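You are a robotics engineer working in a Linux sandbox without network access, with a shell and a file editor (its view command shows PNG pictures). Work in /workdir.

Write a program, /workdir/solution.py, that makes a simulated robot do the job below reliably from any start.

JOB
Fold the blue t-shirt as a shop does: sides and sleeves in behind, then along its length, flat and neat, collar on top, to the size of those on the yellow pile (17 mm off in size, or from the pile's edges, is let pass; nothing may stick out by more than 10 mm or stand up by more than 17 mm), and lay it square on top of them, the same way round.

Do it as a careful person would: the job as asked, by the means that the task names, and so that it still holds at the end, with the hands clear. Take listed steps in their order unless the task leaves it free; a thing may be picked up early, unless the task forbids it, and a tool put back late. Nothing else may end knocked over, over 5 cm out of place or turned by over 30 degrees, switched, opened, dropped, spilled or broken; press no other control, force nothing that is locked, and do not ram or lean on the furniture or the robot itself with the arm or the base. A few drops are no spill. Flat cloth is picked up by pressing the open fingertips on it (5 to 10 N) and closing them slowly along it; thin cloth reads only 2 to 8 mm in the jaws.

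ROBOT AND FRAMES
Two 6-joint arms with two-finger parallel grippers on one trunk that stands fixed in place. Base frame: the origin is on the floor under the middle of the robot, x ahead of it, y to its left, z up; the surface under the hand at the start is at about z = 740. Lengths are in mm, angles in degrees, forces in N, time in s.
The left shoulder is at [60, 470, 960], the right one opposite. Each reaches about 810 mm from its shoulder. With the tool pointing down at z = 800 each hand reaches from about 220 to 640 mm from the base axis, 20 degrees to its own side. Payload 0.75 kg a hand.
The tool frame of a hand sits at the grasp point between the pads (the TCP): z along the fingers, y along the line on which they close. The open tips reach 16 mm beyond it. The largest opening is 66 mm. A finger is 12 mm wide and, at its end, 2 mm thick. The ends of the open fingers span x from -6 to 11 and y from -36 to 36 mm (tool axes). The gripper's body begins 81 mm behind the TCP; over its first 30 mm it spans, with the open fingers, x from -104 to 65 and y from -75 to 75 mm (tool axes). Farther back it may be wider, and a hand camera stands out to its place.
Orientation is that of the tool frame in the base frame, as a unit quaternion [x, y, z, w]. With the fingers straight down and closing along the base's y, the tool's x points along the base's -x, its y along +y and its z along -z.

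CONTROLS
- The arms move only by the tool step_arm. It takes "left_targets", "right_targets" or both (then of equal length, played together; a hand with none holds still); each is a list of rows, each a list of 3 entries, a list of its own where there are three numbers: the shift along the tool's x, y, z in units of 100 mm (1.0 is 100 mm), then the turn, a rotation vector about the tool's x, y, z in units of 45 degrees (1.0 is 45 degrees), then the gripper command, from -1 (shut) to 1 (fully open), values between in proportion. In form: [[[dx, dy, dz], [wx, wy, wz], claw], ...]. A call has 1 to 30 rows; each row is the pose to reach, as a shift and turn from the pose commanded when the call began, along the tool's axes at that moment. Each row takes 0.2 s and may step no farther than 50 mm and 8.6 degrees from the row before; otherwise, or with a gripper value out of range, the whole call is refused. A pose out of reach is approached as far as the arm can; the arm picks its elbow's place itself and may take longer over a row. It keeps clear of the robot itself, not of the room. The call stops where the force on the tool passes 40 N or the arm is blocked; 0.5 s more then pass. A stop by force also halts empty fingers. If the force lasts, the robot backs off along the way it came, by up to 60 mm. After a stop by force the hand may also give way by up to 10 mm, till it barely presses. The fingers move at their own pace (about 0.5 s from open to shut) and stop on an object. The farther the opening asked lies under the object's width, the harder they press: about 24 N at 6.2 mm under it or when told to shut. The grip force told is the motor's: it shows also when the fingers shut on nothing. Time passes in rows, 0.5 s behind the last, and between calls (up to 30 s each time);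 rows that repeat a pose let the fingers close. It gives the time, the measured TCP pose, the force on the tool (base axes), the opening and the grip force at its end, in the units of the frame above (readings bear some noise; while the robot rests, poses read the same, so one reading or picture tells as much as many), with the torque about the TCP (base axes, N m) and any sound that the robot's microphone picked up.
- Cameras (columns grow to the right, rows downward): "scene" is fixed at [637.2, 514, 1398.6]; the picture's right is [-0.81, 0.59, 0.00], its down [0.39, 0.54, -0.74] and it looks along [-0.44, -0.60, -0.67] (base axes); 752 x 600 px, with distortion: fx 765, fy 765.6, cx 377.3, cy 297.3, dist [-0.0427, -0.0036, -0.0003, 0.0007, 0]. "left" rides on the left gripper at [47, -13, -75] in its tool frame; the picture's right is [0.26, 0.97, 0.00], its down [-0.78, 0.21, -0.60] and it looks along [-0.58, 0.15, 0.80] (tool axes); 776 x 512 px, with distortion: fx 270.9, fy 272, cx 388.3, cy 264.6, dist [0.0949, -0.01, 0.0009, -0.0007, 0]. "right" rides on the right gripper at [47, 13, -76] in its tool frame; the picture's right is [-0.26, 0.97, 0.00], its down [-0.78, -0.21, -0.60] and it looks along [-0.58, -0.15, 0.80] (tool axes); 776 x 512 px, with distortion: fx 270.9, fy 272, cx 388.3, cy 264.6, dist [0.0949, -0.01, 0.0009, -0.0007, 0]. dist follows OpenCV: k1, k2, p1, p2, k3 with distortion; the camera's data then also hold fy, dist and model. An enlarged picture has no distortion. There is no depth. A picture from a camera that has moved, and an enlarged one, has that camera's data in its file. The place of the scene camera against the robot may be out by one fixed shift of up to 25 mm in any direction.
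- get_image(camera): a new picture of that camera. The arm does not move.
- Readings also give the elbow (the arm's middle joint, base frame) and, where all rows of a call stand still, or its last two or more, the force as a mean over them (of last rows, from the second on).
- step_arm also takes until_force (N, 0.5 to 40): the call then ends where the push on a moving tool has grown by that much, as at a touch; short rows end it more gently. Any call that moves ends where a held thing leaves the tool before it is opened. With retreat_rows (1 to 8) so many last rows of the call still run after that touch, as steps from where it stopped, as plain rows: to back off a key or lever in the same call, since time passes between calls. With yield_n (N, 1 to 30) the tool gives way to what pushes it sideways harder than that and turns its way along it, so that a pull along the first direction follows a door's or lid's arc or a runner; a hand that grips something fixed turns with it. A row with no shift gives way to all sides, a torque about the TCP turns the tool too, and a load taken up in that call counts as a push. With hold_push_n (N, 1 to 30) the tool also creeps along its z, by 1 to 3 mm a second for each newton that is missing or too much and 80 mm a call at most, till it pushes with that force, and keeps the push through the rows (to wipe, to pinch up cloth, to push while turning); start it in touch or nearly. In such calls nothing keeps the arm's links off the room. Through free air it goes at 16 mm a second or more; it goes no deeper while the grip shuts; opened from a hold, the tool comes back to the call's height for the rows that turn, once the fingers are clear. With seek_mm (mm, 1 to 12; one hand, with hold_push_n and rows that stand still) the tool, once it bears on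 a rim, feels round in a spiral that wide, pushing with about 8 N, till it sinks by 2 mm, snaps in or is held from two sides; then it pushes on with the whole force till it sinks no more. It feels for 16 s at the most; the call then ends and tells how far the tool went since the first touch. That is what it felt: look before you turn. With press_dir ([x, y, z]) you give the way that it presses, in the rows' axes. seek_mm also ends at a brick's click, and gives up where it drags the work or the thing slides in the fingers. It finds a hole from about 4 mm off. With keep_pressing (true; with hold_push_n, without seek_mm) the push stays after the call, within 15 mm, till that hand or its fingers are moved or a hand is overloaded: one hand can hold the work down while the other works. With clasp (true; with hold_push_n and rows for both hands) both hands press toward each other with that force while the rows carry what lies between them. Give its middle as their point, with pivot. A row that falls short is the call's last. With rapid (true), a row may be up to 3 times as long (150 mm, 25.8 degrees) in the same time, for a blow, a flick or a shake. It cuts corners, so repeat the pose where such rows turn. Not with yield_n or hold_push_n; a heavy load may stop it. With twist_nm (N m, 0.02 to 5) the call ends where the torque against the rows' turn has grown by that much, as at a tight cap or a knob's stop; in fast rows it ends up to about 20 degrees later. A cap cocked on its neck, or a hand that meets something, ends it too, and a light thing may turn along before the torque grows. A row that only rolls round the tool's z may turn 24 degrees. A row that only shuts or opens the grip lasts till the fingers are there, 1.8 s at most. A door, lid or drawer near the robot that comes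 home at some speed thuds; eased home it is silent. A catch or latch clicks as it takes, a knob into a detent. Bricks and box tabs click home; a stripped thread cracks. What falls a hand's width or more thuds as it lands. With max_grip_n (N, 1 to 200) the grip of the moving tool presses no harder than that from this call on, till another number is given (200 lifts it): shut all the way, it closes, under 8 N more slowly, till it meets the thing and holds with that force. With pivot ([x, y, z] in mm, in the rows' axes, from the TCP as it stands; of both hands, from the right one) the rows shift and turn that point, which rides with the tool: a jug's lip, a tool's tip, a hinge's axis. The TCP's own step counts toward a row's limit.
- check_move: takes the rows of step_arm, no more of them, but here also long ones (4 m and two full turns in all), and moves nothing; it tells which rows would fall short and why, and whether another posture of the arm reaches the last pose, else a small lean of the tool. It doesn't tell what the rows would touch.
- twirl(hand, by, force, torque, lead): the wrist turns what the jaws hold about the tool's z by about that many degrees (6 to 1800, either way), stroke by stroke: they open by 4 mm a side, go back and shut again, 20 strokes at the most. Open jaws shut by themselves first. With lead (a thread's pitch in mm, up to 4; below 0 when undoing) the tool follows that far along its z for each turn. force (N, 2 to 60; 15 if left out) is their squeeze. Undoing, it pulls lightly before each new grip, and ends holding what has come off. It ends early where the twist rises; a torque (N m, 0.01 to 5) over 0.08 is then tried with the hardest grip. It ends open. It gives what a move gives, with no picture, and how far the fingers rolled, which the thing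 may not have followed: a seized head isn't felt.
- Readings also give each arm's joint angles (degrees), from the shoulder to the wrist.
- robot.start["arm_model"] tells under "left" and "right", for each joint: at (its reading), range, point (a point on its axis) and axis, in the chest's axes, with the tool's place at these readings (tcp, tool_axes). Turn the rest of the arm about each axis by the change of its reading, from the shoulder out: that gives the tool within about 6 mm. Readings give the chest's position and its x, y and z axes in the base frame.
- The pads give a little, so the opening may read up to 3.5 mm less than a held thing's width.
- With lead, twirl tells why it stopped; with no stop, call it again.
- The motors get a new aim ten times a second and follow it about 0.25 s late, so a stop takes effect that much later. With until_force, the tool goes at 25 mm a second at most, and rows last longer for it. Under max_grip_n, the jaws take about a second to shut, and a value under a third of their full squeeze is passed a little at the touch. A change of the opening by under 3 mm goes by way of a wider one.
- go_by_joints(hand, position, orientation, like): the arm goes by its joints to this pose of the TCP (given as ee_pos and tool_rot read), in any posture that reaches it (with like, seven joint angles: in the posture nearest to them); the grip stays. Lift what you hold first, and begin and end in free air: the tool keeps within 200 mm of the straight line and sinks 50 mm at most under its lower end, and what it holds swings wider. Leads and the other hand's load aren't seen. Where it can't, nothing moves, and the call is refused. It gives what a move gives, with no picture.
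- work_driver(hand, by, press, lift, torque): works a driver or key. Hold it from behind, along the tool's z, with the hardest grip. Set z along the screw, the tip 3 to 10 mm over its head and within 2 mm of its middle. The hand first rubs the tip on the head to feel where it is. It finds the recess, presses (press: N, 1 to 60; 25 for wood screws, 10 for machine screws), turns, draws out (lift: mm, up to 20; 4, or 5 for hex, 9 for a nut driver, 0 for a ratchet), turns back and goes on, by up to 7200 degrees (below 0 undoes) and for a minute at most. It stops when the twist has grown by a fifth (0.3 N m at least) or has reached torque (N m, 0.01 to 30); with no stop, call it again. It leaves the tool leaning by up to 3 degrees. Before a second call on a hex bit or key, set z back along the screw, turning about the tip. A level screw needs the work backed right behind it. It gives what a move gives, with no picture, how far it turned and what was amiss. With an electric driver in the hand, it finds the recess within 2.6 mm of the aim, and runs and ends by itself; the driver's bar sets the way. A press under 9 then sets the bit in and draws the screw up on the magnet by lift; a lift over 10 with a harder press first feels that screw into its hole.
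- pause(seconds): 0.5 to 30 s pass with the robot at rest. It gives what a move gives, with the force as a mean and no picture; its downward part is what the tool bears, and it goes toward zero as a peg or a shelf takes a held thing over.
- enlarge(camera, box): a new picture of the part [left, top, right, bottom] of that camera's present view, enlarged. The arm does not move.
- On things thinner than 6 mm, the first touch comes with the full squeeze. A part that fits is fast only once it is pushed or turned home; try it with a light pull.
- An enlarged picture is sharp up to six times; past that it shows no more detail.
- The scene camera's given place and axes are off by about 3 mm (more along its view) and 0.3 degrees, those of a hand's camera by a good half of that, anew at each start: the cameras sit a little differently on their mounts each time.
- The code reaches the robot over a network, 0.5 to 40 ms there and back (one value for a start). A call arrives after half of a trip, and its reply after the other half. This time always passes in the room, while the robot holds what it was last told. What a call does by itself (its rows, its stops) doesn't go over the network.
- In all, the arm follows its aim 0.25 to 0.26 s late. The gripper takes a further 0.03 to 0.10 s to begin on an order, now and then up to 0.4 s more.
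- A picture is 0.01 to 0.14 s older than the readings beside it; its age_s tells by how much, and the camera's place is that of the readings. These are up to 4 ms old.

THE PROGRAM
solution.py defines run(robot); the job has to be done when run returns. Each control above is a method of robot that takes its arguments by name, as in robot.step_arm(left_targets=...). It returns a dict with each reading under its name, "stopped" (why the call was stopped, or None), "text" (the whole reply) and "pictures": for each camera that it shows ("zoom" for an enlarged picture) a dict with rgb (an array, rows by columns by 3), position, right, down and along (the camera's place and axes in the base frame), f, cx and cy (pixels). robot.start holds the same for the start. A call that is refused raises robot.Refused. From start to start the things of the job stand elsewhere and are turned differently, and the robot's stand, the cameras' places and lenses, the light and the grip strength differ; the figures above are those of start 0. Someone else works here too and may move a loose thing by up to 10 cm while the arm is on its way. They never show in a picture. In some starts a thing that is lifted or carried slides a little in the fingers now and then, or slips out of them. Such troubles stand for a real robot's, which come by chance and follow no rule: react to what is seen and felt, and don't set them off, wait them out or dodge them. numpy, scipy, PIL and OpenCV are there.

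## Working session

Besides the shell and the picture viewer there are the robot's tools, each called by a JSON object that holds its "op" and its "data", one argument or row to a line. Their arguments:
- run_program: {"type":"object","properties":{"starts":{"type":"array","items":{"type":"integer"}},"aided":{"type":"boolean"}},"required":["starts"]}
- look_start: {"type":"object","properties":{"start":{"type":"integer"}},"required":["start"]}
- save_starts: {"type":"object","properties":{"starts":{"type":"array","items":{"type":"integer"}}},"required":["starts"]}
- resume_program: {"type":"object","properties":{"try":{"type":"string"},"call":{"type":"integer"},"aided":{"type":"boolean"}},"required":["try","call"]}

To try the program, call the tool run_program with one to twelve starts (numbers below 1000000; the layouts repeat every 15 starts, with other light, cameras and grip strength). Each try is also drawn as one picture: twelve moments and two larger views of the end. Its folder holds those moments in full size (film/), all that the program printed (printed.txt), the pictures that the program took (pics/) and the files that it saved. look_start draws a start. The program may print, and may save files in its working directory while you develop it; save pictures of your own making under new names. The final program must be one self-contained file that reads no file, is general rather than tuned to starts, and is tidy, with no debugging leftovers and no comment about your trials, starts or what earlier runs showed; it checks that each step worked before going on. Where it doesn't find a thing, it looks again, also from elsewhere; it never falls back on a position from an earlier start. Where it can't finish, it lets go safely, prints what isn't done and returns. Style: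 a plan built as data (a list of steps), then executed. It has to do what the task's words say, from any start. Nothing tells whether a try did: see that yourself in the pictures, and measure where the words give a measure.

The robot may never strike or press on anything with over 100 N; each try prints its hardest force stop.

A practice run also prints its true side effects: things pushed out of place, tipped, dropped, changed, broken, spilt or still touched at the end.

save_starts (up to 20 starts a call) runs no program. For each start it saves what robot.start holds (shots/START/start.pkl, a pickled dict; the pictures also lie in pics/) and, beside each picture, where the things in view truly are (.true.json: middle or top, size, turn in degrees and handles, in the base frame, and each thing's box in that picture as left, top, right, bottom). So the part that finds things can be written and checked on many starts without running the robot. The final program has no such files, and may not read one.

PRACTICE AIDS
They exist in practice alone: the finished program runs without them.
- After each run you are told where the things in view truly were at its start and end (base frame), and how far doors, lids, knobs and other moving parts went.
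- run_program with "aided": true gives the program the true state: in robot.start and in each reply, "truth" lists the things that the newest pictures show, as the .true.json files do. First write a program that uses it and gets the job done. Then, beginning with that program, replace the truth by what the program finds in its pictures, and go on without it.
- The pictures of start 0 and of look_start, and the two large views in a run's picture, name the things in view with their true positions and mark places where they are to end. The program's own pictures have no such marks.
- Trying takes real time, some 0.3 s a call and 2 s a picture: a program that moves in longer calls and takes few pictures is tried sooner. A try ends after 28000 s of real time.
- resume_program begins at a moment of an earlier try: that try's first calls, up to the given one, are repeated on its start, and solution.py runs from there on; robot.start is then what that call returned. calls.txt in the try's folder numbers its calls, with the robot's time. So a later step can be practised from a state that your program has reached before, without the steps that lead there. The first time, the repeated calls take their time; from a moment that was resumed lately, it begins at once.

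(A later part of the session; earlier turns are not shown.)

```bash
cd /workdir; cat src/e_steps.py
```

```text
# ---------------------------------------------------------------- steps

class Job:
    """What the steps hand on to one another."""

    def __init__(self, robot):
        self.arms = Arms(robot)
        self.pile = None
        self.pile_home = None
        self.shirt = None
        self.topped = False
        self.neat = False
        self.near_edge = self.left_edge = self.right_bound = None
        self.middle = 0.0
        self.line = 0.0
        self.ahead = 0
        self.front_up = False
        self.holder = None
        self.held_by_tip = False
        self.span = None


def calibrate(job):
    arms, views = job.arms, {hand: [] for hand in HANDS}
    for x, y, z, yaw, lean in ((330, 300, 1100, 0, 0), (420, 340, 1130, 65, 45), (400, 300, 1000, 20, 15),
                               (330, 260, 970, -65, 15), (330, 280, 1100, -95, 30)):
        arms.swing({hand: (mirrored(hand, x, y, z), tool(SIDE[hand] * yaw, lean)) for hand in HANDS}, jaws=OPEN)
        for hand in HANDS:
            views[hand].append(arms.look(hand))
    for hand in HANDS:
        arms.set_zero(hand, joint_zeros(views[hand]))
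    job.pile = pile_outline(views["left"]) or pile_outline(overlook(arms, 100))
    if job.pile is None:
        raise Setback("the yellow pile is not in sight")
    job.right_bound = right_bound(views["left"] + views["right"], job.pile.points[:, 1].min() - 80)
    job.near_edge, job.left_edge = table_edges(views["left"] + views["right"], job.pile)
    log('zero', arms.zero, 'bound', job.right_bound, job.near_edge, job.left_edge, job.pile.centre)  #dbg


def make_room(job):
    """Slide the pile to the left if it stands where the shirt is to be folded, and choose the line for that."""
    pile = find_pile(job)
    job.pile_home = job.pile_home or tuple(pile.centre)
    if pile.centre[0] > 490:
        move_pile(job, 0, 400, 30)
        pile = job.pile
    shift = min(180 - pile.points[:, 1].min(), job.left_edge - 58 - pile.centre[1])
    if shift > 20:
        move_pile(job, 1, pile.centre[1] + shift, 18)
    left = job.pile.points[:, 1].min()
    job.middle = np.clip(max((job.right_bound + left) / 2, left - 260), -120, 60)
    job.line = np.clip(min(left - 180, max(job.right_bound + 240, -5)), -22, 10)
    log('lane', job.middle, job.line)  #dbg


def lift(job, hand):
    """Raise one hand with its cloth towards the middle of the lane."""
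    arms = job.arms
    above = at((arms.place(hand)[:2] + (440, job.middle / 2)) / 2, 1080)
    arms.trace([arms.shifted({hand: 70 * UP}), {hand: (above, leaned(hand, above, tool(bearing(hand, above)), 30))}])


def put_down(job):
    hand, arms = job.holder, job.arms
    lift(job, hand)
    arms.trace([{hand: carrying(hand, at((430, job.middle), 860), tool(bearing(hand, (430, job.middle))))}])
    let_go(arms, [hand], OPEN)


def nearer_hand(spot):
    return "left" if spot[1] > -20 else "right"


def holds_to_try(job):
    """Hands and grips to pick the shirt up by: a corner if it lies spread out, else its middle."""
    if job.topped:
        hand, spot, heights = "left", job.pile.centre, [TABLE + PILE_HEIGHT + 8]
    else:
        mask = shirt_map(overlook(job.arms, job.middle), TABLE + 12)
        tip = sharpest_tip(GRID[mask], job.right_bound)
        if tip is not None:
            yield nearer_hand(tip), tip_grip(nearer_hand(tip), GRID[mask], tip, job.near_edge + 28), True
        depth = ndimage.distance_transform_edt(mask)
        inner = GRID[depth > 0.6 * depth.max()]
        spot = inner[np.linalg.norm(inner - (400, 0), axis=1).argmin()]
        hand, heights = nearer_hand(spot), [TABLE + 25, TABLE]
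    for z in heights:
        yield hand, (at(spot, z), pinch_axes(hand, at(spot, z)), 50), False


def take_hold(job, hand, grip, by_tip):
    job.arms.swing({OTHER[hand]: rest_pose(OTHER[hand])})
    if not pinch(job.arms, {hand: grip}, press=grip[0][2] != TABLE + 25):
        let_go(job.arms, [hand], OPEN)
        return False
    lift(job, hand)
    job.holder, job.held_by_tip, job.topped, job.neat = hand, by_tip, False, False
    return True


def pick_up(job):
    if not any(take_hold(job, *hold) for hold in holds_to_try(job)):
        raise Setback("the fingers did not get the cloth")


def take_diagonal(job):
    """From tip to lowest tip, until the hands hold a hem corner and the opposite sleeve."""
    arms, misses = job.arms, 0
    for _ in range(8):
        hang(arms, job.holder)
        span = grab_lowest(arms, job.holder, *GRABS[misses % len(GRABS)])
        log('span', span)  #dbg
        misses = 0 if span else misses + 1
        if span is None:
            continue
        points = {hand: np.array([470, job.middle / 2 + SIDE[hand] * max(span - 50, 240) / 2, 1230]) for hand in HANDS}
        arms.swing({hand: (point, leaned(hand, point, tool(bearing(hand, point)), 40)) for hand, point in points.items()})
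        check_hold(arms)
        if job.held_by_tip and span > 420:
            job.span = span
            return
        arms.shift({job.holder: 20 * UP}, 40, jaws=OPEN)
        job.holder, job.held_by_tip = OTHER[job.holder], True
    put_down(job)
    raise Setback("the shirt does not hang out to its full length")


def lay_by_diagonal(job):
    """Draw the shirt out on the table, so that its loose sleeve lies far out."""
    arms, lane = job.arms, np.clip(job.pile.centre[1] - 375, -120, job.middle)

    def station(x, z):
        return abreast(x, lane, z, job.span - 20, (-50, 50) if x > 450 else (-70, 70), 15 if x > 450 else 0)

    arms.trace([station(520, 1140)], rest=3)
    arms.trace([station(515, 1080), station(400, 920), station(325, 850), station(268, 800)], 160)
    check_hold(arms)
    let_go(arms, HANDS)


def take_sleeves(job):
    """Pinch both sleeves: the loose one points to the side of the hem corner, the other lies near by on the other side.

    A broad, even outline was held by both sleeves; a narrow one by three corners, with the fourth as its far tip.
    """
    arms = job.arms
    points = GRID[shirt_map(overlook(arms, job.middle))]
    far = points[points[:, 0] > points[:, 0].min() + 130]
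    reach = {hand: np.max((far - far.mean(0)) @ heading(28 * SIDE[hand])) if len(far) else 0 for hand in HANDS}
    hem_side = max(HANDS, key=reach.get)
    even = reach[hem_side] < reach[OTHER[hem_side]] + 15
    tips = {hand: outermost(points, heading((28 if hand == hem_side and not even else 125) * SIDE[hand])) for hand in HANDS}
    peek(arms, 'diag'); log('sleeves', hem_side, reach, tips)  #dbg
    if reach[hem_side] < (110 if even else 85):
        tip = outermost(points, heading(0))
        if take_hold(job, nearer_hand(tip), tip_grip(nearer_hand(tip), points, tip, job.near_edge + 28), True):
            return take_diagonal
        raise Setback("the loose sleeve is not drawn out")
    if not pinch(arms, {hand: tip_grip(hand, points, tip, job.near_edge + 28) for hand, tip in tips.items()}):
        let_go(arms, HANDS)
        return take_sleeves
    arms.shift({hand: 80 * UP for hand in HANDS})


def lay_by_sleeves(job):
    """Spread the hem out near the robot."""
    arms = job.arms

    def station(x, z, spacing=400):
        return abreast(x, job.middle, z, spacing, (-50, 50) if x > 440 else (-70, 70), 15 if x > 440 else 0)

    arms.trace([station(360, 1120), station(240, 1150)], rest=4)
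    peek(arms, 'sleeves')  #dbg
    check_hold(arms)
    arms.trace([station(335, 1075), station(455, 985), station(555, 905, 380)], 160)
    check_hold(arms)
    let_go(arms, HANDS)
    job.ahead = 0


def take_hem(job):
    """Pinch both hem corners, and note which face lies up."""
    arms = job.arms
    views = overlook(arms, job.middle)
    mask = shirt_map(views)
    along = GRID[mask] @ heading(job.ahead)
    points = GRID[mask][along < along.min() + (70 if job.ahead else 110)]
    corners = {hand: outermost(points, heading(job.ahead + 140 * SIDE[hand])) for hand in HANDS}
    across = corners["left"] - corners["right"]
    ahead = angle_of(across) - 90
    peek(arms, 'spread'); log('hem', corners, length(across), ahead, 'print', print_area(views, mask))  #dbg
    if not 265 < length(across) < 340 or abs(wrap(ahead - job.ahead)) > 30:
        raise Setback("the hem does not lie spread out")
    job.front_up = job.ahead != 0 or print_area(views, mask) > 150
    inside = {hand: 16 * heading(ahead) - 13 * heading(ahead + 90 * SIDE[hand]) for hand in HANDS}
    refine = closer_tip({hand: ahead + 135 * SIDE[hand] for hand in HANDS}, inside, job.near_edge + 20)
    spots = {hand: at(np.maximum(corners[hand] + inside[hand], (job.near_edge + 20, -np.inf)), TABLE) for hand in HANDS}
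    if not pinch(arms, {hand: (spots[hand], pinch_axes(hand, spots[hand], ahead, 0.3), 30) for hand in HANDS}, refine):
        let_go(arms, HANDS)
        return take_hem
    log('widths', [arms.reading[h + '_width'] for h in HANDS])  #dbg
    job.span = length(fingertips(arms, "left") - fingertips(arms, "right"))
    arms.shift({hand: 70 * UP for hand in HANDS})


def turn_over(job):
    """If the back lay up, lay the shirt down sideways with its front up, so that the hands can change corners."""
    if job.front_up:
        return None
    arms, far = job.arms, max(job.right_bound + 60, -160)

    def station(x, y, z, turn=90):
        return abreast(x, y, z, job.span + 5, (-85, 85 - turn / 4), turn=turn)

    arms.trace([station(380, job.middle, 1020, 10), station(430, far / 2, 1235, 50), station(420, far, 1225)], rest=4)
    check_hold(arms)
    arms.trace([station(420, far + 10, 1150), station(418, far, 1000), station(415, -110, 925), station(412, -35, 850),
                station(410, 25, 805), station(408, 68, 788)], 150)
    check_hold(arms)
    let_go(arms, HANDS)
    job.ahead = -90
    return take_hem


def lay_flat(job):
    """Let the collar touch down far away and draw the shirt flat towards the robot, front up."""
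    arms, yaws = job.arms, (85 if job.ahead else -85, 85)
    on = np.clip(job.near_edge - 222, 0, 35)

    def station(x, z, turn=0):
        return abreast(x + on, job.line, z, job.span + 10, yaws, turn=turn)

    arms.trace([station(380, 1020, job.ahead / 2), station(480, 1240), station(630, 1230)], rest=4)
    peek(arms, 'hang')  #dbg
    arms.trace([station(x, z) for x, z in ((625, 1147), (546, 1112), (406, 997), (284, 877), (224, 786))], 140)
    check_hold(arms)
    let_go(arms, HANDS)
    job.ahead = 0


def survey(job):
    """Look at the shirt as it lies with its hem towards the robot; gives the area of its print."""
    views = overlook(job.arms, job.line)
    mask = shirt_map(views)
    job.shirt = Outline(mask, 0)
    shirt = job.shirt; peek(job.arms, 'flat'); S = [a for a in range(30, 390, 50) if a + 25 < shirt.size[0]]; log('flat', shirt.near, shirt.size, 'collar', shirt.collar(shirt.middle(40, 80)), print_area(views, mask), 'left', [round(shirt.edge('left', a, a + 20)) for a in S], 'right', [round(shirt.edge('right', a, a + 20)) for a in S])  #dbg
    return print_area(views, mask)


def check_flat(job):
    printed, shirt = survey(job), job.shirt
    if printed < 300 or shirt.size[0] < 412 or not 285 < shirt.width(40, 80) < 345:
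        return take_hem


def turn_under(arms, grips, outward, drag):
    """Lift the cloth by a line so that the flap outside it hangs, and lay it down again with the flap beneath.

    grips: {hand: (spot on the line, tool axes, how far to lift it, how far to carry it inward)}.
    """
    pinch_both(arms, {hand: (spot, axes, 34) for hand, (spot, axes, _, _) in grips.items()})
    taut = {hand: 3 * heading(angle_of(grips[hand][0] - grips[OTHER[hand]][0])) for hand in HANDS}

    def station(inward, up, shift=np.zeros(3)):
        return {hand: carrying(hand, spot + shift + at(taut[hand] - inward * way * heading(outward), up * height), axes, 582)
                for hand, (spot, axes, height, way) in grips.items()}

    arms.trace([station(0.1, 0.4), station(0.5, 0.83), station(1, 1)], 120, rest=2)
    peek(arms, 'up')  #dbg
    arms.trace([station(0.9, 0.8), station(0.48, 0.55), station(0.18, 0.34)], 100)
    arms.trace([arms.trued(station(0, 0, at(drag, 14)))], 70)
    let_go(arms, HANDS)


def tuck_side(job, hand, hem, shoulder):
    """Turn one side under along the line between two places across the shirt, at its hem and at its shoulder."""
    shirt, near = job.shirt, OTHER[hand]
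    far_spot = at(shirt.point(shirt.ends(shoulder)[1] - 16, shoulder), TABLE)
    near_spot = at(shirt.point(max(shirt.ends(hem)[0] + 24, job.near_edge + 12 - shirt.near), hem), TABLE)
    ahead = angle_of(far_spot - near_spot)
    forward_reach, side_reach = np.abs(far_spot - SHOULDER[hand])[:2]
    room = np.sqrt(max(768 ** 2 - forward_reach ** 2, side_reach ** 2)) - side_reach
    flap = np.clip(abs(shirt.edge(hand, 30, 90) - hem), 60, 80)
    grips = {hand: (far_spot, pinch_axes(hand, far_spot, ahead + 90, 0.4), 150, min(138, room)),
             near: (near_spot, near_axes(near, near_spot, ahead), flap + 42, flap + 55)}
    log('tuck', far_spot, near_spot, flap)  #dbg
    turn_under(job.arms, grips, 90 * SIDE[hand], (np.clip(job.near_edge + 22 - near_spot[0], 0, 15), 4 * SIDE[hand]))
    job.arms.swing({hand: rest_pose(hand)})
    job.arms.swing({near: rest_pose(near)})


def tuck_right(job):
    shirt = job.shirt
    middle = shirt.edge("left", 40, 80) - max(shirt.width(40, 80), 305) / 2
    tuck_side(job, "right", middle - HEM_WIDTH / 2 - 2, shirt.collar(middle) - SHOULDER_WIDTH / 2 + 8)


def check_right(job):
    survey(job)
    shirt = job.shirt
    log('bulge', shirt.bulge("right"))  #dbg
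    if shirt.size[0] < 410 or shirt.width(40, 80) < 195:
        raise Setback("the shirt has got out of shape")
    if shirt.width(40, 80) > 275 or shirt.bulge("right") > 22:
        return tuck_right


def tuck_left(job):
    shirt = job.shirt
    tuck_side(job, "left", shirt.edge("right", 30, 130) + HEM_WIDTH + 2, shirt.edge("right", 340, 380) + SHOULDER_WIDTH - 4)


def check_strip(job):
    survey(job)
    strip = job.shirt
    log('bulge', strip.bulge("left"), strip.bulge("right"))  #dbg
    if strip.size[0] < 410 or strip.width(40, 80) < 135:
        raise Setback("the shirt has got out of shape")
    if strip.width(30, 90) > 190 or strip.width(330, 390) > 198 or strip.bulge("left") > 22:
        return tuck_left


def find_pile(job):
    """Measure the pile; where the shirt hides a part of it, its last known place holds."""
    pile = pile_outline(view_pile(job.arms, job.pile.centre), job.topped)
    log('pile', pile and (pile.centre, pile.ahead, pile.size)); peek(job.arms, 'pile')  #dbg
    if pile and (job.topped or np.abs(pile.size - PACKET).max() < 22):
        job.pile = pile
    return job.pile


def move_pile(job, axis, goal, slack):
    """Slide the pile along x (0) or y (1) to a goal."""
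    for _ in range(3):
        shift = (goal - job.pile.centre[axis]) * np.eye(2)[axis]
        if length(shift) < slack:
            return
        push_pile(job.arms, job.pile.centre, shift)
        job.pile.centre = job.pile.centre + shift
        find_pile(job)


def draw_pile_near(job):
    """Slide the pile up to the strip, so near to the robot that the right hand reaches past its far edge."""
    strip = job.shirt
    job.arms.swing({"right": rest_pose("right")})
    pile = find_pile(job)
    beside = strip.points[strip.points[:, 0] < 520, 1].max() + PACKET[1] / 2 + 14
    beside = beside if pile.centre[1] > beside + 15 else pile.centre[1]
    near = np.clip(farthest("right", beside - 55, 778) - PACKET[0] / 2 - 32, 352, 400)
    if pile.centre[0] > near + 8:
        move_pile(job, 0, near - 8, 16)
    move_pile(job, 1, beside, 15)


def lay_on_pile(job):
    """Raise the strip where the fold is to be, take it behind the pile and draw it over the far edge."""
    arms, pile, strip = job.arms, job.pile, job.shirt
    strip.straighten((40, 80), (300, 360))
    along = strip.size[0] - 225
    seen = GRID[shirt_map(view_pile(arms, strip.point(along, strip.middle(40, 360))), TABLE + 10)] @ strip.axes.T
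    across = seen[np.abs(seen[:, 0] - strip.near - along) < 40, 1]
    if len(across) < 1000:
        raise Setback("the shirt has been moved")
    # The ends widen as they hang, and the more so the nearer to its edges the strip is held.
    inset = np.clip(40 + 0.6 * (max(strip.width(30, 90), strip.width(330, 390)) - 174), 30, 45)
    line, half = across.mean(), strip.width(along - 20, along + 20) / 2 - inset
    log('line', line, strip.middle(along - 40, along + 40))  #dbg
    pinch_both(arms, {hand: (at(strip.point(along, line + SIDE[hand] * half), TABLE),
                             sideways(hand, strip.ahead, 80, lean), 48) for hand, lean in zip(HANDS, (24, 32))})
    log('half', half, strip.ahead)  #dbg

    def station(middle, ahead, height):
        middle = np.minimum(middle, (farthest("right", middle[1] - half, 788), np.inf))
        spots = {hand: at(middle + SIDE[hand] * (half + 6) * heading(ahead + 90), TABLE + height) for hand in HANDS}
        yaws = {hand: max(70, SIDE[hand] * (ahead - bearing(hand, spots[hand]))) for hand in HANDS}
        return {hand: carrying(hand, spots[hand], sideways(hand, ahead, yaws[hand], 40), 590) for hand in HANDS}

    def over(beyond, height):
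        return arms.trued(station(far_edge + beyond * pile.axes[0], pile.ahead, height))

    start, far_edge = strip.point(along, line), pile.centre + PACKET[0] / 2 * pile.axes[0]
    on = max(110, far_edge[0] + 62 - start[0])
    arms.trace([station(start + part * on * strip.axes[0], strip.ahead, height)
                for part, height in ((0.2, 65), (0.6, 140), (0.95, 205), (1, 250))], 100)
    check_hold(arms)
    halfway = np.array([far_edge[0] + 55, (start[1] + far_edge[1]) / 2])
    arms.trace([arms.trued(station(halfway, pile.ahead, 250)), over(34, 250)], 100, rest=4)
    check_hold(arms)
    arms.trace([over(18, 200), over(-20, 172), over(-60, 155), over(-120, 122), over(-160, 95)], 100)
    arms.trace([over(-185, 72), over(-196, 62)], 70)
    peek(arms, 'laid'); log('widths', [arms.reading[h + '_width'] for h in HANDS])  #dbg
    arms.shift({hand: UP for hand in HANDS}, jaws=15, ease=False)
    arms.shift({hand: at(-34 * pile.axes[0], 0) for hand in HANDS}, 40, jaws=40, ease=False)
    arms.shift({hand: at(-10 * pile.axes[0], 85) for hand in HANDS})
    job.topped = True
    arms.swing({'right': rest_pose('right')})


def check_packet(job):
    """Compare the folded shirt's edges with the pile's."""
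    pile = job.pile
    views = view_pile(job.arms, pile.centre)
    packet = Outline(shirt_map(views, TABLE + PILE_HEIGHT + 14), pile.ahead)
    bare = (from_above(views, View.yellow, TABLE + PILE_HEIGHT) > 0.5) & (np.linalg.norm(GRID - pile.centre, axis=-1) < 220)
    local = packet.local - pile.axes @ pile.centre
    beyond = np.r_[np.percentile(local, 99.9, axis=0), -np.percentile(local, 0.1, axis=0)] - np.tile(PACKET / 2, 2)
    log('done', packet.centre - pile.centre, packet.size, 'far,left,near,right', beyond, 'widths', [round(packet.width(a, a + 10)) for a in range(15, int(packet.size[0]) - 15, 40)]); peek(job.arms, 'done')  #dbg
    job.neat = (-17 <= beyond.min() and beyond.max() <= 11 and np.abs(packet.size - PACKET).max() <= 16
                and max(map(packet.bulge, HANDS)) <= 10 and bare.sum() * CELL ** 2 < 5000)
    log('neat', job.neat, bare.sum() * 4, *map(packet.bulge, HANDS))  #dbg
    if 'FORCE' in globals(): return FORCE(job)  #dbg
    if not job.neat and job.arms.reading["time"] < MOST_SECONDS - 500:
        raise Setback("the folded shirt does not match the pile")


def put_pile_back(job):
    for axis, slack in ((1, 16), (0, 24)):
        move_pile(job, axis, job.pile_home[axis], slack)
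    if length(job.pile.centre - job.pile_home) > 40:
        raise Setback("the pile does not slide back to its place")
```

```bash
cd /workdir; cat dev/dn.py; cat dev/resume.py; cat dev/x3.py; ls -d runs/114* 2>/dev/null || ls | head -50
```

```text
"python3 dev/dn.py RUNGLOB... : packets from above with the true pile outline"
import sys; sys.path.insert(0,'/workdir/dev')
from lib import *
ims,N=[],[]
for g in sys.argv[1:]:
  for run in sorted(glob.glob('/workdir/runs/'+g+'*')):
    V=views_of(run); k=0; L=open(run+'/log.txt').read().splitlines()
    for i,l in enumerate(L):
        if l.startswith('  look'): k+=1
        if l.startswith('done'):
            m=re.search(r'\[\(\[([\d.]+), ([\d.]+)\], (-[\d.]+)\)\]',L[i+1])
            vs=V[k-2:k]
            c,yaw=(np.array([float(m.group(1)),float(m.group(2))]),float(m.group(3))+90) if m else (GRID[shirt_map(vs,797)].mean(0),0)
            s=.85; im=mosaic(vs,797,s=s,size=(330,315),x1=int(c[0]+140),yc=c[1])
            pts=np.array([c+heading(yaw)*a*114.5+heading(yaw+90)*b*94.5 for a,b in((1,1),(1,-1),(-1,-1),(-1,1))])
            if m: cv2.polylines(im,[np.int32(np.c_[(c[1]+s*315/2-pts[:,1])/s,(int(c[0]+140)-pts[:,0])/s])],True,(255,0,0),1)
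            ims.append(im); N.append(os.path.basename(run))
sheet([np.uint8(255*(i/255.)**.75) for i in ims[-12:]],4,names=N[-12:])
"python3 dev/resume.py RUN CALL(state number) [STEP] [python lines...] : builds solution.py that goes on from that state"
import sys,base64,subprocess,pickle
run,n=sys.argv[1:3]; raw=open(f'/workdir/runs/{run}/state_{n}.pkl','rb').read()
step=sys.argv[3] if len(sys.argv)>3 and sys.argv[3]!='-' else pickle.loads(raw)[2]
open('/workdir/dev/_r.py','w').write(f'''
import base64
STATE=pickle.loads(base64.b64decode({base64.b64encode(raw)!r}))
def RESUME(job,actions):
    vars(job).update(STATE[0]); vars(job.arms).update(STATE[1]); job.setbacks=0
    if 'planned' not in STATE[1]: A=job.arms; A.planned={{h:offset_joints(h,A.sent[h],A.zero[h]) for h in HANDS}}; A.sent={{h:forward(h,A.sent[h]) for h in HANDS}}
    d=job.pile or dict(centre=np.array([400,335.])); job.pile=Outline.__new__(Outline); vars(job.pile).update(d)
    if isinstance(job.shirt, dict): d=job.shirt; job.shirt=Outline.__new__(Outline); vars(job.shirt).update(d)
    return [a.__name__ for a in actions].index({step!r})
_run=run
def run(robot):
    robot.start=STATE[1]['reading']; _run(robot)
'''+'\n'.join(open(a).read() if a.endswith('.py') else a for a in sys.argv[4:])+'\n')
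subprocess.run(['python3','/workdir/build.py','/workdir/dev/_r.py']); tm=pickle.loads(raw)[1]['reading']['time']; print('resume',run,'call',[l.split()[0] for l in open(f'/workdir/runs/{run}/calls.txt') if l.split()[0].isdigit() and abs(float(l.split()[1])-tm)<.11],step)
SETBACKS = 5
T_MAX = dict(lay_by_diagonal=340, take_diagonal=640, pick_up=600, take_hem=430, tuck_right=470, tuck_left=500)
def FORCE(job):
    if job.pile_home[1] > 330: raise Setback("forced")
runs/114_start100
runs/114_start101
runs/114_start104
runs/114_start92
runs/114_start93
runs/114_start94
```

```bash
cd /workdir; cat src/d_skills.py; sed -n 60,226p src/a_geometry.py
```

```text
# ---------------------------------------------------------------- skills

def mirrored(hand, x, y, z):
    return np.array([x, SIDE[hand] * y, z], float)


def rest_pose(hand):
    return mirrored(hand, 330, 300, 1100), tool()


def overlook(arms, lane):
    """Pictures of the table round the lane from both hands."""
    views = []
    for x, lean in ((385, 10), (290, 0)):
        points = {hand: mirrored(hand, x, max(SIDE[hand] * lane + 170, 130), 1180) for hand in HANDS}
        arms.swing({hand: (point, leaned(hand, point, tool(-20 * SIDE[hand], lean))) for hand, point in points.items()},
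                   jaws=OPEN)
        views += [arms.look(hand) for hand in HANDS]
    return views


def fingertips(arms, hand):
    point, axes = arms.pose(hand)
    return point + FINGERTIP * axes[:, 2]


def shut(arms, hands, rows=5):
    """Close the jaws slowly; whether each hand has got cloth. A layer that pops out of them stops the move."""
    for parts in (np.linspace(1, 0, rows + 1)[1:], [0]):
        try:
            arms.play({hand: [(arms.planned[hand], arms.jaws[hand] * part) for part in parts] for hand in hands})
            break
        except Setback:
            continue
    return all(arms.holds(hand, 0.7) for hand in hands)


def pinch(arms, grips, refine=None, press=True):
    """Pinch flat cloth. grips: {hand: (spot for the fingertips, tool axes, opening)}.

    refine(hand, view, spot) gives a better spot from a close look.
    """
    spots = {hand: np.array(grip[0], float) for hand, grip in grips.items()}
    arms.swing({hand: (spot - FINGERTIP * axes[:, 2] + 75 * UP, axes) for hand, (spot, axes, _) in grips.items()},
               jaws=OPEN)
    arms.shift({hand: -35 * UP for hand in grips}, 120)
    if refine:
        spots = {hand: at(refine(hand, arms.look(hand), spot[:2]), spot[2]) for hand, spot in spots.items()}
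    misses = {hand: spots[hand] + 40 * UP - fingertips(arms, hand) for hand in grips}
    arms.shift({hand: miss + 15 * UP for hand, miss in misses.items()}, jaws={h: g[2] for h, g in grips.items()})
    arms.shift({hand: -51 * UP for hand in grips}, 120)
    for _ in range(9 if press else 0):
        loose = [hand for hand in grips if arms.lift_force(hand) < 8 or fingertips(arms, hand)[2] > spots[hand][2] + 20]
        if not loose:
            break
        arms.shift({hand: -4 * UP for hand in loose})
    log('pinch miss', {h: fingertips(arms, h) - spots[h] for h in grips})  #dbg
    return shut(arms, list(grips))


def let_go(arms, hands, opening=28):
    """Open a little and draw the fingers straight back, then up."""
    arms.shift({hand: 2 * UP for hand in hands}, 50, jaws=opening, ease=False)
    back = {hand: -35 * arms.aim(hand)[1][:, 2] for hand in hands}
    back = {hand: way if reaches(hand, arms.aim(hand)[0] + way, arms.aim(hand)[1], 605) else way / 4 + 25 * UP
            for hand, way in back.items()}
    arms.trace([arms.shifted(back), arms.shifted({hand: 2 * back[hand] + 40 * UP for hand in hands})], 150)


def pinch_both(arms, grips):
    if not pinch(arms, grips):
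        let_go(arms, HANDS)
        raise Setback("the fingers did not get the cloth")
    log('widths', [arms.reading[h + '_width'] for h in HANDS])  #dbg


def tip_grip(hand, points, tip, nearest):
    """A grip for pinch on a tip of an outline."""
    outward = angle_of(tip - points[np.linalg.norm(points - tip, axis=1) < 50].mean(0))
    spot = at(np.maximum(tip - 14 * heading(outward), (nearest, -np.inf)), TABLE)
    return spot, pinch_axes(hand, spot, outward, 1.5), 40


def check_hold(arms, hands=HANDS):
    if not all(arms.holds(hand) for hand in hands):
        raise Setback("the cloth slipped out of the fingers")


def abreast(x, y, z, spacing, yaws, least=0, turn=0):
    """Poses of both hands side by side with the given (left, right) yaws; turn swings the pair round."""
    points = {hand: at((x, y) + SIDE[hand] * spacing / 2 * heading(90 + turn), z) for hand in HANDS}
    return {hand: (points[hand], leaned(hand, points[hand], tool(yaw + turn), least)) for hand, yaw in zip(HANDS, yaws)}


def carrying(hand, grip, upright, limit=570):
    """The pose that holds pinched cloth at a point, leaned no more than needed."""
    axes = leaned(hand, grip - GRIP_DEPTH * upright[:, 2] / 2, upright, 0, limit)
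    return grip - GRIP_DEPTH * axes[:, 2], axes


def level_pose(hand, point, lean=80):
    return point, tool(bearing(hand, point), lean)


def hang(arms, holder):
    """Hold the shirt up high by one hand, the other out of its way."""
    free = OTHER[holder]
    arms.swing({holder: level_pose(holder, mirrored(holder, 420, 20, 1390), 86),
                free: level_pose(free, mirrored(free, 400, 290, 1020), 70)},
               jaws={holder: SHUT, free: OPEN}, rest=4)
    check_hold(arms, [holder])


def grab_lowest(arms, holder, swivel, depth):
    """Take the hanging shirt's lowest tip with the free hand; gives the length of cloth between the hands."""
    hand = OTHER[holder]

    def before(target, swivel):
        axes = tool(bearing(hand, target) + SIDE[hand] * swivel, 80)
        return target - 140 * axes[:, 2] - 10 * UP, axes

    arms.swing({hand: before(at(arms.place(holder), 925), 0)}, jaws=OPEN)
    for _ in range(3):
        top, front = arms.place(holder), arms.look(hand)
        points = hanging_cloth([front], top)
        tip = lowest(points[np.abs((points - top)[:, :2] @ heading(bearing(hand, top))) < 12])
        if tip[2] < 955 or top[2] < 1180:
            break
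        arms.swing({holder: level_pose(holder, at(top, max(1170, top[2] + 915 - tip[2])))}, 150, rest=2)
    aside = at(top + mirrored(hand, 20, 265, 0), max(tip[2], 850) + 65)
    arms.swing({hand: (aside, tool(bearing(hand, aside) - 38 * SIDE[hand], 78))})
    side = arms.look(hand)
    tip = lowest(hanging_cloth([front, side], top), 845)
    log('tip', tip)  #dbg
    arms.swing({hand: before(tip + 22 * UP, swivel)}, jaws=OPEN)
    tip = lowest(hanging_cloth([front, side, arms.look(hand)], top), 845)
    log('tip', tip)  #dbg
    axes = arms.aim(hand)[1]
    target = tip + 22 * UP + depth * axes[:, 2] + arms.aim(hand)[0] - arms.place(hand)
    arms.trace([{hand: (target - 70 * axes[:, 2], axes)}, {hand: (target, axes)}], 130)
    if shut(arms, [hand], 1):
        return length(arms.place(hand) - top)
    arms.shift({hand: -110 * axes[:, 2]}, jaws=OPEN)
    return None


def closer_tip(outward, inside, nearest, radius=36):
    """A refine for pinch: the spot that lies by the vector inside from the tip of the cloth that points outward."""
    def refine(hand, view, spot):
        direction = heading(outward[hand])
        span = np.arange(-radius, radius + 1.0)
        offsets = np.stack(np.meshgrid(span, span), -1).reshape(-1, 2)
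        points = spot - inside[hand] + offsets[np.linalg.norm(offsets, axis=1) < radius]
        value, _ = view.sample(view.cloth(), np.column_stack([points, np.full(len(points), TABLE + 5)]))
        if (value > 0.5).sum() < 40:
            return spot
        log('closer', hand, outermost(points[value > 0.5], direction) + inside[hand] - spot)  #dbg
        return np.maximum(outermost(points[value > 0.5], direction) + inside[hand], (nearest, -np.inf))
    return refine



def held(tips, axes):
    return tips - FINGERTIP * axes[:, 2], axes


def view_pile(arms, near):
    """Pictures of the pile from above its near corners."""
    views = []
    for aside in (-65, 40):
        point = np.array([np.clip(near[0] - 75, 290, 440), near[1] + aside, 1080])
        arms.swing({"left": (point, leaned("left", point, tool()))}, jaws=OPEN)
        views.append(arms.look("left"))
    return views


def pushing_pose(start, end, normal):
    """A hand, its tool axes and its opening for a push along the table from start to end."""
    choices = itertools.product(HANDS, range(-90, 91, 15), (30, 38, 46, 20, 10, 0, -10, -20, -30, -38))
    for hand, swivel, lean in sorted(choices, key=lambda choice: 2 * abs(choice[1]) + abs(choice[2] - 30) - min(choice[2], 0)):
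        natural = bearing(hand, start)
        axes = tool(natural + wrap(normal + swivel - natural, 180), lean, normal + swivel)
        if all(reaches(hand, *held(at(point, TABLE + height), axes), 580) for point in (start, end) for height in (5, 60)):
            return hand, axes, 12 if swivel else OPEN
    raise Setback("no hand can push the pile")


def push_pile(arms, centre, shift):
    """Slide the pile along x or y with the spread fingertips at its foot; it turns to lie square against both."""
    way = angle_of(shift)
    touch = centre - heading(way) * (PACKET / 2 + 8)
    start, end = touch - 24 * heading(way), touch + shift + 5 * heading(way) + (16 * (shift[0] < -1), 0)
    start[0] = max(start[0], STAND_FACE + 24)
    hand, axes, opening = pushing_pose(start, end, way)
    arms.swing({OTHER[hand]: rest_pose(OTHER[hand]), hand: carrying(hand, at(start, TABLE + 150), axes)}, jaws=opening)
    arms.trace([{hand: held(at(start, TABLE + 38), axes)}], 120)
    arms.shift({hand: at(start, TABLE + 13) - fingertips(arms, hand)}, 60)
    peek(arms, 'push')  #dbg
    arms.shift({hand: at(end - start, 0)}, 50)
    log('pushed', hand, axes[:, 2], opening, fingertips(arms, hand), end)  #dbg
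    arms.trace([arms.shifted({hand: at(-18 * heading(way), 10)}),
                {hand: carrying(hand, at(end - 22 * heading(way), TABLE + 150), axes)}], 120)
    arms.swing({hand: rest_pose(hand)}, jaws=OPEN)

def at(point, z):
    return np.array([point[0], point[1], z], float)


def about(axis, angle):
    """Rotation about the x (0), y (1) or z (2) axis."""
    c, s = heading(angle)
    i, j = (axis + 1) % 3, (axis + 2) % 3
    matrix = np.eye(3)
    matrix[i, i], matrix[i, j], matrix[j, i], matrix[j, j] = c, -s, s, c
    return matrix


def turn_between(first, second):
    return float(np.degrees(np.arccos(np.clip((np.trace(first.T @ second) - 1) / 2, -1, 1))))


def tool(yaw=0.0, lean=0.0, toward=None):
    """Fingers down and turned by yaw, then leaned so that the tips point to the bearing toward."""
    toward = yaw if toward is None else toward
    return about(2, toward) @ about(1, -lean) @ about(2, yaw - toward) @ FINGERS_DOWN


def sideways(hand, ahead, yaw, lean):
    """Fingers pointing in at a strip of cloth from the hand's own side."""
    return tool(ahead - SIDE[hand] * yaw, lean)


def bearing(hand, point):
    return angle_of(np.asarray(point)[:2] - SHOULDER[hand][:2])


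def farthest(hand, y, reach):
    """The x at which the line y is the given reach away from the shoulder."""
    return SHOULDER[hand][0] + np.sqrt(max(0.0, reach ** 2 - (y - SHOULDER[hand][1]) ** 2))


def links(q):
    """The frames of an arm's six links."""
    angles = (q[0], q[1] + ELBOW_KINK - 90, q[2] - ELBOW_KINK, q[3], q[4], q[5])
    return list(itertools.accumulate(map(about, (2, 1, 1, 0, 1, 0), angles), np.matmul))


def joint_axes(q):
    return np.array([frame[:, axis] for frame, axis in zip(links(q), (2, 1, 1, 0, 1, 0))])


def forward(hand, q):
    _, upper, fore, _, _, last = links(q)
    point = SHOULDER[hand] + UPPER_ARM * upper[:, 0] + FOREARM * fore[:, 0] + HAND_LENGTH * last[:, 0]
    return point, np.column_stack([-last[:, 2], last[:, 1], last[:, 0]])


def stretch(hand, point, axes):
    """Distance from the shoulder to the wrist."""
    return length(point - HAND_LENGTH * axes[:, 2] - SHOULDER[hand])


def inverse(hand, point, axes, roll=0.0):
    """Joint angles for a tool pose, with the forearm's roll nearest to the given one."""
    wrist = point - HAND_LENGTH * axes[:, 2] - SHOULDER[hand]
    d = min(length(wrist), UPPER_ARM + FOREARM - 1)
    rise = angle_of((length(wrist[:2]), wrist[2]))
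    rise += np.degrees(np.arccos((UPPER_ARM ** 2 + d ** 2 - FOREARM ** 2) / (2 * UPPER_ARM * d)))
    bend = np.degrees(np.arccos((d ** 2 - UPPER_ARM ** 2 - FOREARM ** 2) / (2 * UPPER_ARM * FOREARM)))
    fore = about(2, angle_of(wrist)) @ about(1, bend - rise)
    m = fore.T @ np.column_stack([axes[:, 2], axes[:, 1], -axes[:, 0]])
    q4, q5 = angle_of((-m[2, 0], m[1, 0])), angle_of((m[0, 0], length(m[1:, 0])))
    if abs(wrap(q4 - roll)) > 90:
        q4, q5 = wrap(q4 + 180), -q5
    rest = (about(0, q4) @ about(1, q5)).T @ m
    return np.array([angle_of(wrist), 90 - ELBOW_KINK - rise, bend + ELBOW_KINK, q4, q5, angle_of(rest[1:, 1])])


def roll_limit(q):
    """A nearly straight wrist tilts sideways only by spinning the forearm; this much of that is allowed."""
    bent, sideways = np.abs(q[4] * heading(q[3]))
    return 3 * bent + 6 * max(0.0, sideways - 15)


def on_point(hand, point, q):
    """Joint angles that keep the wrist as in q and bring the tool to a point close by."""
    for _ in range(3):
        tip, elbow = forward(hand, q)[0], SHOULDER[hand] + UPPER_ARM * links(q)[1][:, 0]
        levers = np.radians(np.cross(joint_axes(q)[:3], tip - [SHOULDER[hand], SHOULDER[hand], elbow]))
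        q = q + np.r_[np.linalg.solve(levers @ levers.T + 0.5 * np.eye(3), levers @ (point - tip)), 0, 0, 0]
    return q


def with_roll(hand, point, q, roll):
    """Joint angles near q with the given roll of the forearm: the tool stays on the point and tilts a little."""
    excess = wrap(q[3] - roll)
    q = np.r_[q[:3], roll, q[4] * heading(excess)[0], wrap(q[5] + excess)]
    return on_point(hand, point, q) if abs(excess) > 0.01 else q


def offset_joints(hand, q, offsets):
    """Joint angles that turn the tool about as the offsets would, but leave its point where it is."""
    return on_point(hand, forward(hand, q)[0], q + offsets)


def true_pose(hand, q, zero):
    """The joints' zero errors turn the tool; its point is where the robot reads it."""
    return forward(hand, q)[0], forward(hand, q + zero)[1]


def easy_inverse(hand, point, axes):
    q = inverse(hand, point, axes)
    return with_roll(hand, point, q, np.clip(q[3], -roll_limit(q), roll_limit(q)))


def joint_path(hand, start, poses):
    """Joint angles along tool poses; the wrist turns over only where it cannot keep its usual posture."""
    path = [start] + [easy_inverse(hand, *pose) for pose in poses]
    if np.abs(np.diff(path, axis=0)[:, 3:]).max() < 45:
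        return path
    path = [start]
    for point, axes in poses:
        last = path[-1]
        q = inverse(hand, point, axes, last[3])
        roll = last[3] + wrap(q[3] - last[3]) * q[4] ** 2 / (q[4] ** 2 + 8 ** 2)
        q = with_roll(hand, point, q, np.clip(roll, -165, 165))
        path.append(np.r_[q[:5], np.clip(last[5] + wrap(q[5] - last[5]), -165, 165)])
    return path


def reaches(hand, point, axes, limit=570.0):
    body = point + GRIPPER_BODY @ axes.T
    if not 170 < stretch(hand, point, axes) < limit or np.any((body[:, 0] < STAND_FACE) & (body[:, 2] < STAND_TOP)):
        return False
    q = inverse(hand, point, axes)
    return -98 < q[1] < 69 and abs(q[3]) < min(80, roll_limit(q) + 1) and -98 < q[4] < 119 and abs(q[5]) < 165


def leaned(hand, point, axes, least=0, limit=570.0):
    """The given tool axes, leaned away from the shoulder, and swivelled if need be, no more than it takes to reach."""
    frame = about(2, bearing(hand, point))
    for swivel, lean in itertools.product((0, 12, -12, 24, -24, 36, -36), range(least, 100, 2)):
        tilted = frame @ about(1, -lean) @ frame.T @ about(2, swivel) @ axes
        if reaches(hand, point, tilted, min(596, limit + max(0, lean - 40) * 0.6)):
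            return tilted
    raise Setback(f"the {hand} hand does not reach {np.round(point)}")


def pinch_axes(hand, tips, closing=None, slack=0.7):
    """Tool axes that put both fingertips level on a spot, closing as nearly as may be along the given bearing."""
    natural = bearing(hand, tips)
    wanted = natural if closing is None else natural + wrap(closing - 90 - natural, 180)
    choices = sorted(itertools.product(range(-90, 91, 5), range(-12, 53, 4)), key=lambda c: abs(c[0]) + slack * abs(c[1]))
    for limit in (560, 585):
        for swivel, lean in choices:
            axes = tool(wanted + swivel, lean)
            point = tips - FINGERTIP * axes[:, 2]
            if reaches(hand, point - 8 * UP, axes, limit) and reaches(hand, point + 70 * UP, axes, limit + 10):
                return axes
    raise Setback(f"the {hand} hand cannot pinch at {np.round(tips)}")


def near_axes(hand, tips, ahead):
    """Tool axes for a pinch across the table's near edge: level fingertips, the gripper leaning away from the stand."""
    for swivel, lean in itertools.product(range(0, 66, 5), (-12, -18)):
        axes = tool(ahead + SIDE[hand] * swivel, lean)
        if reaches(hand, tips - FINGERTIP * axes[:, 2], axes, 592):
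            return axes
    return pinch_axes(hand, tips)
```

```bash
cd /workdir; cat dev/bs.py; cat dev/ov.py; ls runs/114_start100/ runs/114_start100/film; ls runs/114_start100/pics | tail -20; grep -v "^  look" runs/114_start100/log.txt | tail -42 | cut -c1-260
```

```text
"batch summary: python3 dev/bs.py [prefix]"
import sys,os,re,glob
p=sys.argv[1] if len(sys.argv)>1 else sorted(os.listdir('/workdir/runs'))[-1][:3]
S=dict(lay_by_diagonal='layD',turn_over='turn',calibrate='cal',make_room='room',pick_up='pick',take_diagonal='diag',take_sleeves='slv',lay_by_sleeves='layS',take_hem='hem',lay_by_hem='layH',check_face='face',fold_left_sleeve='fL',fold_right_sleeve='fR',fold_sides='sides',fold_length='len',draw_pile_near='draw',lay_on_pile='lay',put_pile_back='back',recover='REC')
for r in sorted(glob.glob(f'/workdir/runs/{p}_*'),key=lambda r:int(r.split('start')[1])):
    o=[]
    for l in open(r+'/log.txt'):
        w=l.split()
        if l.startswith('====='): o.append(S.get(w[1],w[1])+(f"@{float(w[5]):.0f}" if w[1] in('check_face','end','put_pile_back','recover') and len(w)>5 else ''))
        elif l.startswith('span'): o.append(w[1].split('.')[0])
        elif l.startswith('SETBACK'): o.append('<'+' '.join(w[1:])[:60]+'>')
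    pr=open(r+'/printed.txt').read()
    print(r.split('start')[1],' '.join(o),('CRASH '+pr[-300:]) if 'Traceback' in pr else '')
"python3 dev/ov.py PREFIX [kinds] : top views of each overlook (hem, flat) in a batch"
import sys; sys.path.insert(0,'/workdir/dev')
from lib import *
kinds=sys.argv[2].split(',') if len(sys.argv)>2 else ['hem','flat']
ims,N=[],[]
for run in sorted(glob.glob('/workdir/runs/'+sys.argv[1]+'*')):
    V=views_of(run); k=0
    for l in open(run+'/log.txt'):
        if l.startswith('  look'): k+=1
        if l.split()[0] in kinds:
            n=2 if l.split()[0] in('done','pile') else 1 if l.startswith('far') else 4
            ims.append(mosaic(V[k-n:k],792 if l.startswith('done') else 748,s=1.1 if l.startswith('done') else 2,size=(260,315),x1=int(GRID[shirt_map(V[k-n:k],792)][:,0].mean()+143) if l.startswith('done') else 700)); N.append(run.split('start')[1]+' '+l.split()[0]+' '+str(V[k-1].n))
sheet([np.uint8(255*(i/255.)**.75) for i in ims[:16]],4,names=N)
runs/114_start100/:
calls.txt
film
film.png
log.txt
pics
printed.txt
solution.py
state_1.pkl
state_108.pkl
state_113.pkl
state_132.pkl
state_136.pkl
state_153.pkl
state_158.pkl
state_165.pkl
state_18.pkl
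state_180.pkl
state_187.pkl
state_203.pkl
state_210.pkl
state_228.pkl
state_249.pkl
state_254.pkl
state_35.pkl
state_48.pkl
state_82.pkl
state_86.pkl

runs/114_start100/film:
00_0s.png
01_27s.png
02_45s.png
03_85s.png
04_130s.png
05_154s.png
06_214s.png
07_247s.png
08_302s.png
09_363s.png
10_393s.png
11_413s.png
260_left.json
260_left.png
262_left.json
262_left.png
276_scene.json
276_scene.png
282_left.json
282_left.png
284_left.json
284_left.png
285_scene.json
285_scene.png
289_scene.json
289_scene.png
294_left.json
294_left.png
296_left.json
296_left.png
297_scene.json
297_scene.png
  t=368.1 r=1107 #241 l [557.  59. 999.] err [ -4.9  -1.3 -13.6] rot 1 w 5.0 F [-8.1, 4.2, -1.4] q [-34.  38.  53. -24.  56.  40.]
  t=368.1 r=1107 #241 r [566. -62. 999.] err [ -6.6   0.8 -16. ] rot 2 w 3.4 F [-10.0, -5.7, -2.1] q [ 31.  44.  42.  29.  65. -49.]
  t=372.7 r=1128 #242 l [ 541.  252. 1013.] err [ -1.1  -3.4 -18.2] rot 2 w 5.0 F [5.8, -1.8, 0.5] q [-12.  19.  81. -39.  62.  73.]
  t=372.7 r=1128 #242 r [ 536.  125. 1006.] err [ -4.4   1.1 -20.1] rot 2 w 3.4 F [-7.0, -5.9, 1.2] q [ 48.  54.  51. -42. -22.  27.]
  t=377.2 r=1159 #243 l [342. 261. 861.] err [-1.5  0.6 -4.7] rot 2 w 5.0 F [2.1, -2.8, -1.7] q [-18.   4. 144. -95.  34. 141.]
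  t=377.2 r=1159 #243 r [342. 135. 864.] err [ -3.4  -2.5 -24.8] rot 2 w 3.1 F [4.7, 10.6, -1.5] q [64. 46. 64.  5. 29. -8.]
  t=379.2 r=1176 #244 l [308. 258. 816.] err [3.7 0.  0.9] rot 2 w 5.0 F [2.1, -0.4, 3.1] q [ -23.   10.  147. -101.   29.  144.]
  t=379.2 r=1176 #244 r [306. 140. 836.] err [  1.5  -4.7 -19.7] rot 2 w 3.1 F [2.5, 6.1, -1.2] q [68. 47. 69.  0. 24. -1.]
peek laid [array([315., 248., 804.]), array([311., 144., 804.])] [[[489.0, 274.0, 787.0], [476.0, 98.0, 781.0], [477.0, 186.0, 786.0], [442.0, 208.0, 790.0]], [512.0, 209.0, 778.0], 820.0] [([388.0, 190.0], -91.0)]
widths [5.0, 3.1]
  t=380.4 r=1186 #246 l [308. 258. 817.] err [ 0.8  1.3 -2.5] rot 2 w 15.1 F [0.3, 0.7, 0.1] q [ -23.   10.  147. -101.   29.  143.]
  t=380.4 r=1186 #246 r [306. 140. 837.] err [  0.9  -6.2 -22.8] rot 3 w 15.1 F [3.9, 5.5, 0.6] q [68. 47. 69.  0. 24. -1.]
  t=382.0 r=1196 #247 l [274. 259. 817.] err [ 1.   1.2 -4.4] rot 3 w 40.6 F [3.5, -0.4, -1.5] q [ -27.    6.  154. -110.   29.  150.]
  t=382.0 r=1196 #247 r [272. 141. 837.] err [  0.3  -7.7 -26.3] rot 3 w 40.3 F [4.5, 8.4, -2.7] q [72. 45. 73. -6. 22.  8.]
  t=383.8 r=1201 #248 l [264. 259. 902.] err [-4.4  4.9 -8.7] rot 2 w 40.3 F [0.3, 0.3, -3.8] q [-28. -17. 151. -64.  30.  96.]
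  t=383.8 r=1201 #248 r [262. 141. 922.] err [  1.2  -8.3 -32.9] rot 4 w 40.3 F [0.5, 0.9, -2.8] q [73. 37. 70. -5. 33.  8.]
  t=387.1 r=1203 #249 r [ 330. -300. 1100.] err [ 0.7  2.6 -5.5] rot 1 w 40.3 F [4.5, 2.6, 2.0] q [32. -7. 91.  0. 97. 32.]
===== check_packet call 249 t 387.1
  t=390.9 r=1205 #250 l [ 315.  130. 1080.] err [ 0.8  3.  -8.5] rot 1 w 65.5 F [-2.9, 4.5, -1.9] q [-53.  13.  69.   0.  98. -53.]
  truth {'own_corners': [[489.0, 276.0, 789.0], [477.0, 99.0, 782.0], [474.0, 187.0, 786.0], [429.0, 209.0, 787.0]], 'neck': [502.0, 218.0, 782.0], 'lies_open': 0.3, 'top_z': 817.0}
  t=392.4 r=1206 #252 l [ 315.  235. 1080.] err [-0.4 -3.7 -6.8] rot 1 w 65.5 F [2.6, -3.4, 2.1] q [-43.  -2.  89.   0.  93. -43.]
  truth {'own_corners': [[489.0, 276.0, 789.0], [477.0, 99.0, 782.0], [474.0, 187.0, 786.0], [429.0, 209.0, 787.0]], 'neck': [502.0, 218.0, 782.0], 'lies_open': 0.3, 'top_z': 817.0}
done [7.4 4.8] [237.6 227.9] far,left,near,right [ 7.  24.3 -3.2 14.2] widths [180, 192, 206, 218, 224, 180]
peek done [array([ 314.,  232., 1057.]), array([ 330., -299., 1078.])] [[[489.0, 276.0, 789.0], [477.0, 99.0, 782.0], [474.0, 187.0, 786.0], [429.0, 209.0, 787.0]], [502.0, 218.0, 782.0], 817.0] [([388.0, 190.0], -91.0)]
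neat False 792 1.9 4.4
===== put_pile_back call 254 t 392.4
  t=396.4 r=1210 #255 r [ 330. -300. 1100.] err [-0.   1.5 -5.9] rot 1 w 65.5 F [3.0, 3.1, 2.1] q [32. -7. 91.  0. 97. 32.]
  t=396.4 r=1210 #255 l [390. 326. 900.] err [-2.7 -2.  -2.4] rot 1 w 65.5 F [0.9, -0.9, 2.4] q [ -8.   6. 120. -37.  55. 104.]
  t=398.3 r=1210 #256 l [390. 328. 792.] err [-1.1 -1.5 -1.5] rot 1 w 65.5 F [0.0, -1.1, 1.5] q [ -7.  22. 125. -50.  41. 123.]
  t=399.4 r=1211 #257 l [391. 329. 768.] err [-3.2 -1.8 -1.5] rot 1 w 65.5 F [1.7, -1.0, 1.5] q [ -7.  26. 124. -53.  38. 128.]
peek push [array([388., 320., 753.]), array([ 330., -299., 1078.])] [[[489.0, 276.0, 789.0], [477.0, 99.0, 782.0], [474.0, 187.0, 786.0], [429.0, 209.0, 787.0]], [502.0, 218.0, 782.0], 817.0] [([388.0, 190.0], -91.0)]
  t=403.0 r=1227 #259 l [391. 205. 768.] err [-2.9  6.7 -5.4] rot 1 w 65.5 F [-2.5, 2.3, 2.4] q [-27.  30. 116. -56.  33. 112.]
pushed left [ 0.  -0.5 -0.9] 66.0 [388.  203.8 749.1] [389.7 195.6]
  t=405.1 r=1235 #260 l [390. 224. 900.] err [ -6.3   3.7 -14.3] rot 2 w 65.5 F [0.1, 0.2, -3.2] q [-24.  11. 114. -37.  49.  90.]
  t=408.7 r=1236 #261 l [ 330.  300. 1100.] err [  1.1   1.2 -10.6] rot 2 w 65.5 F [0.6, 0.3, -1.8] q [-32.  -7.  91.   0.  97. -32.]
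  t=410.8 r=1237 #262 l [ 315.   35. 1080.] err [ 1.2  2.6 -9.3] rot 1 w 65.5 F [-3.9, 6.4, -2.5] q [-60.  24.  53.  -0.  93. -60.]
  truth {'own_corners': [[492.0, 192.0, 789.0], [479.0, 15.0, 782.0], [477.0, 103.0, 786.0], [431.0, 125.0, 787.0]], 'neck': [506.0, 133.0, 782.0], 'lies_open': 0.3, 'top_z': 817.0}
  t=412.5 r=1239 #264 l [ 315.  140. 1080.] err [ -0.5  -4.2 -12.4] rot 1 w 65.5 F [3.0, -5.6, 1.3] q [-52.  12.  71.   0.  97. -52.]
  truth {'own_corners': [[492.0, 192.0, 789.0], [479.0, 15.0, 782.0], [477.0, 103.0, 786.0], [431.0, 125.0, 787.0]], 'neck': [506.0, 133.0, 782.0], 'lies_open': 0.3, 'top_z': 817.0}
pile (array([398.4, 108. ]), 4.6, array([244.4, 227.6]))
peek pile [array([ 314.,  136., 1052.]), array([ 329., -300., 1078.])] [[[492.0, 192.0, 789.0], [479.0, 15.0, 782.0], [477.0, 103.0, 786.0], [431.0, 125.0, 787.0]], [506.0, 133.0, 782.0], 817.0] [([391.0, 107.0], -91.0)]
===== end call 266 t 412.5
```

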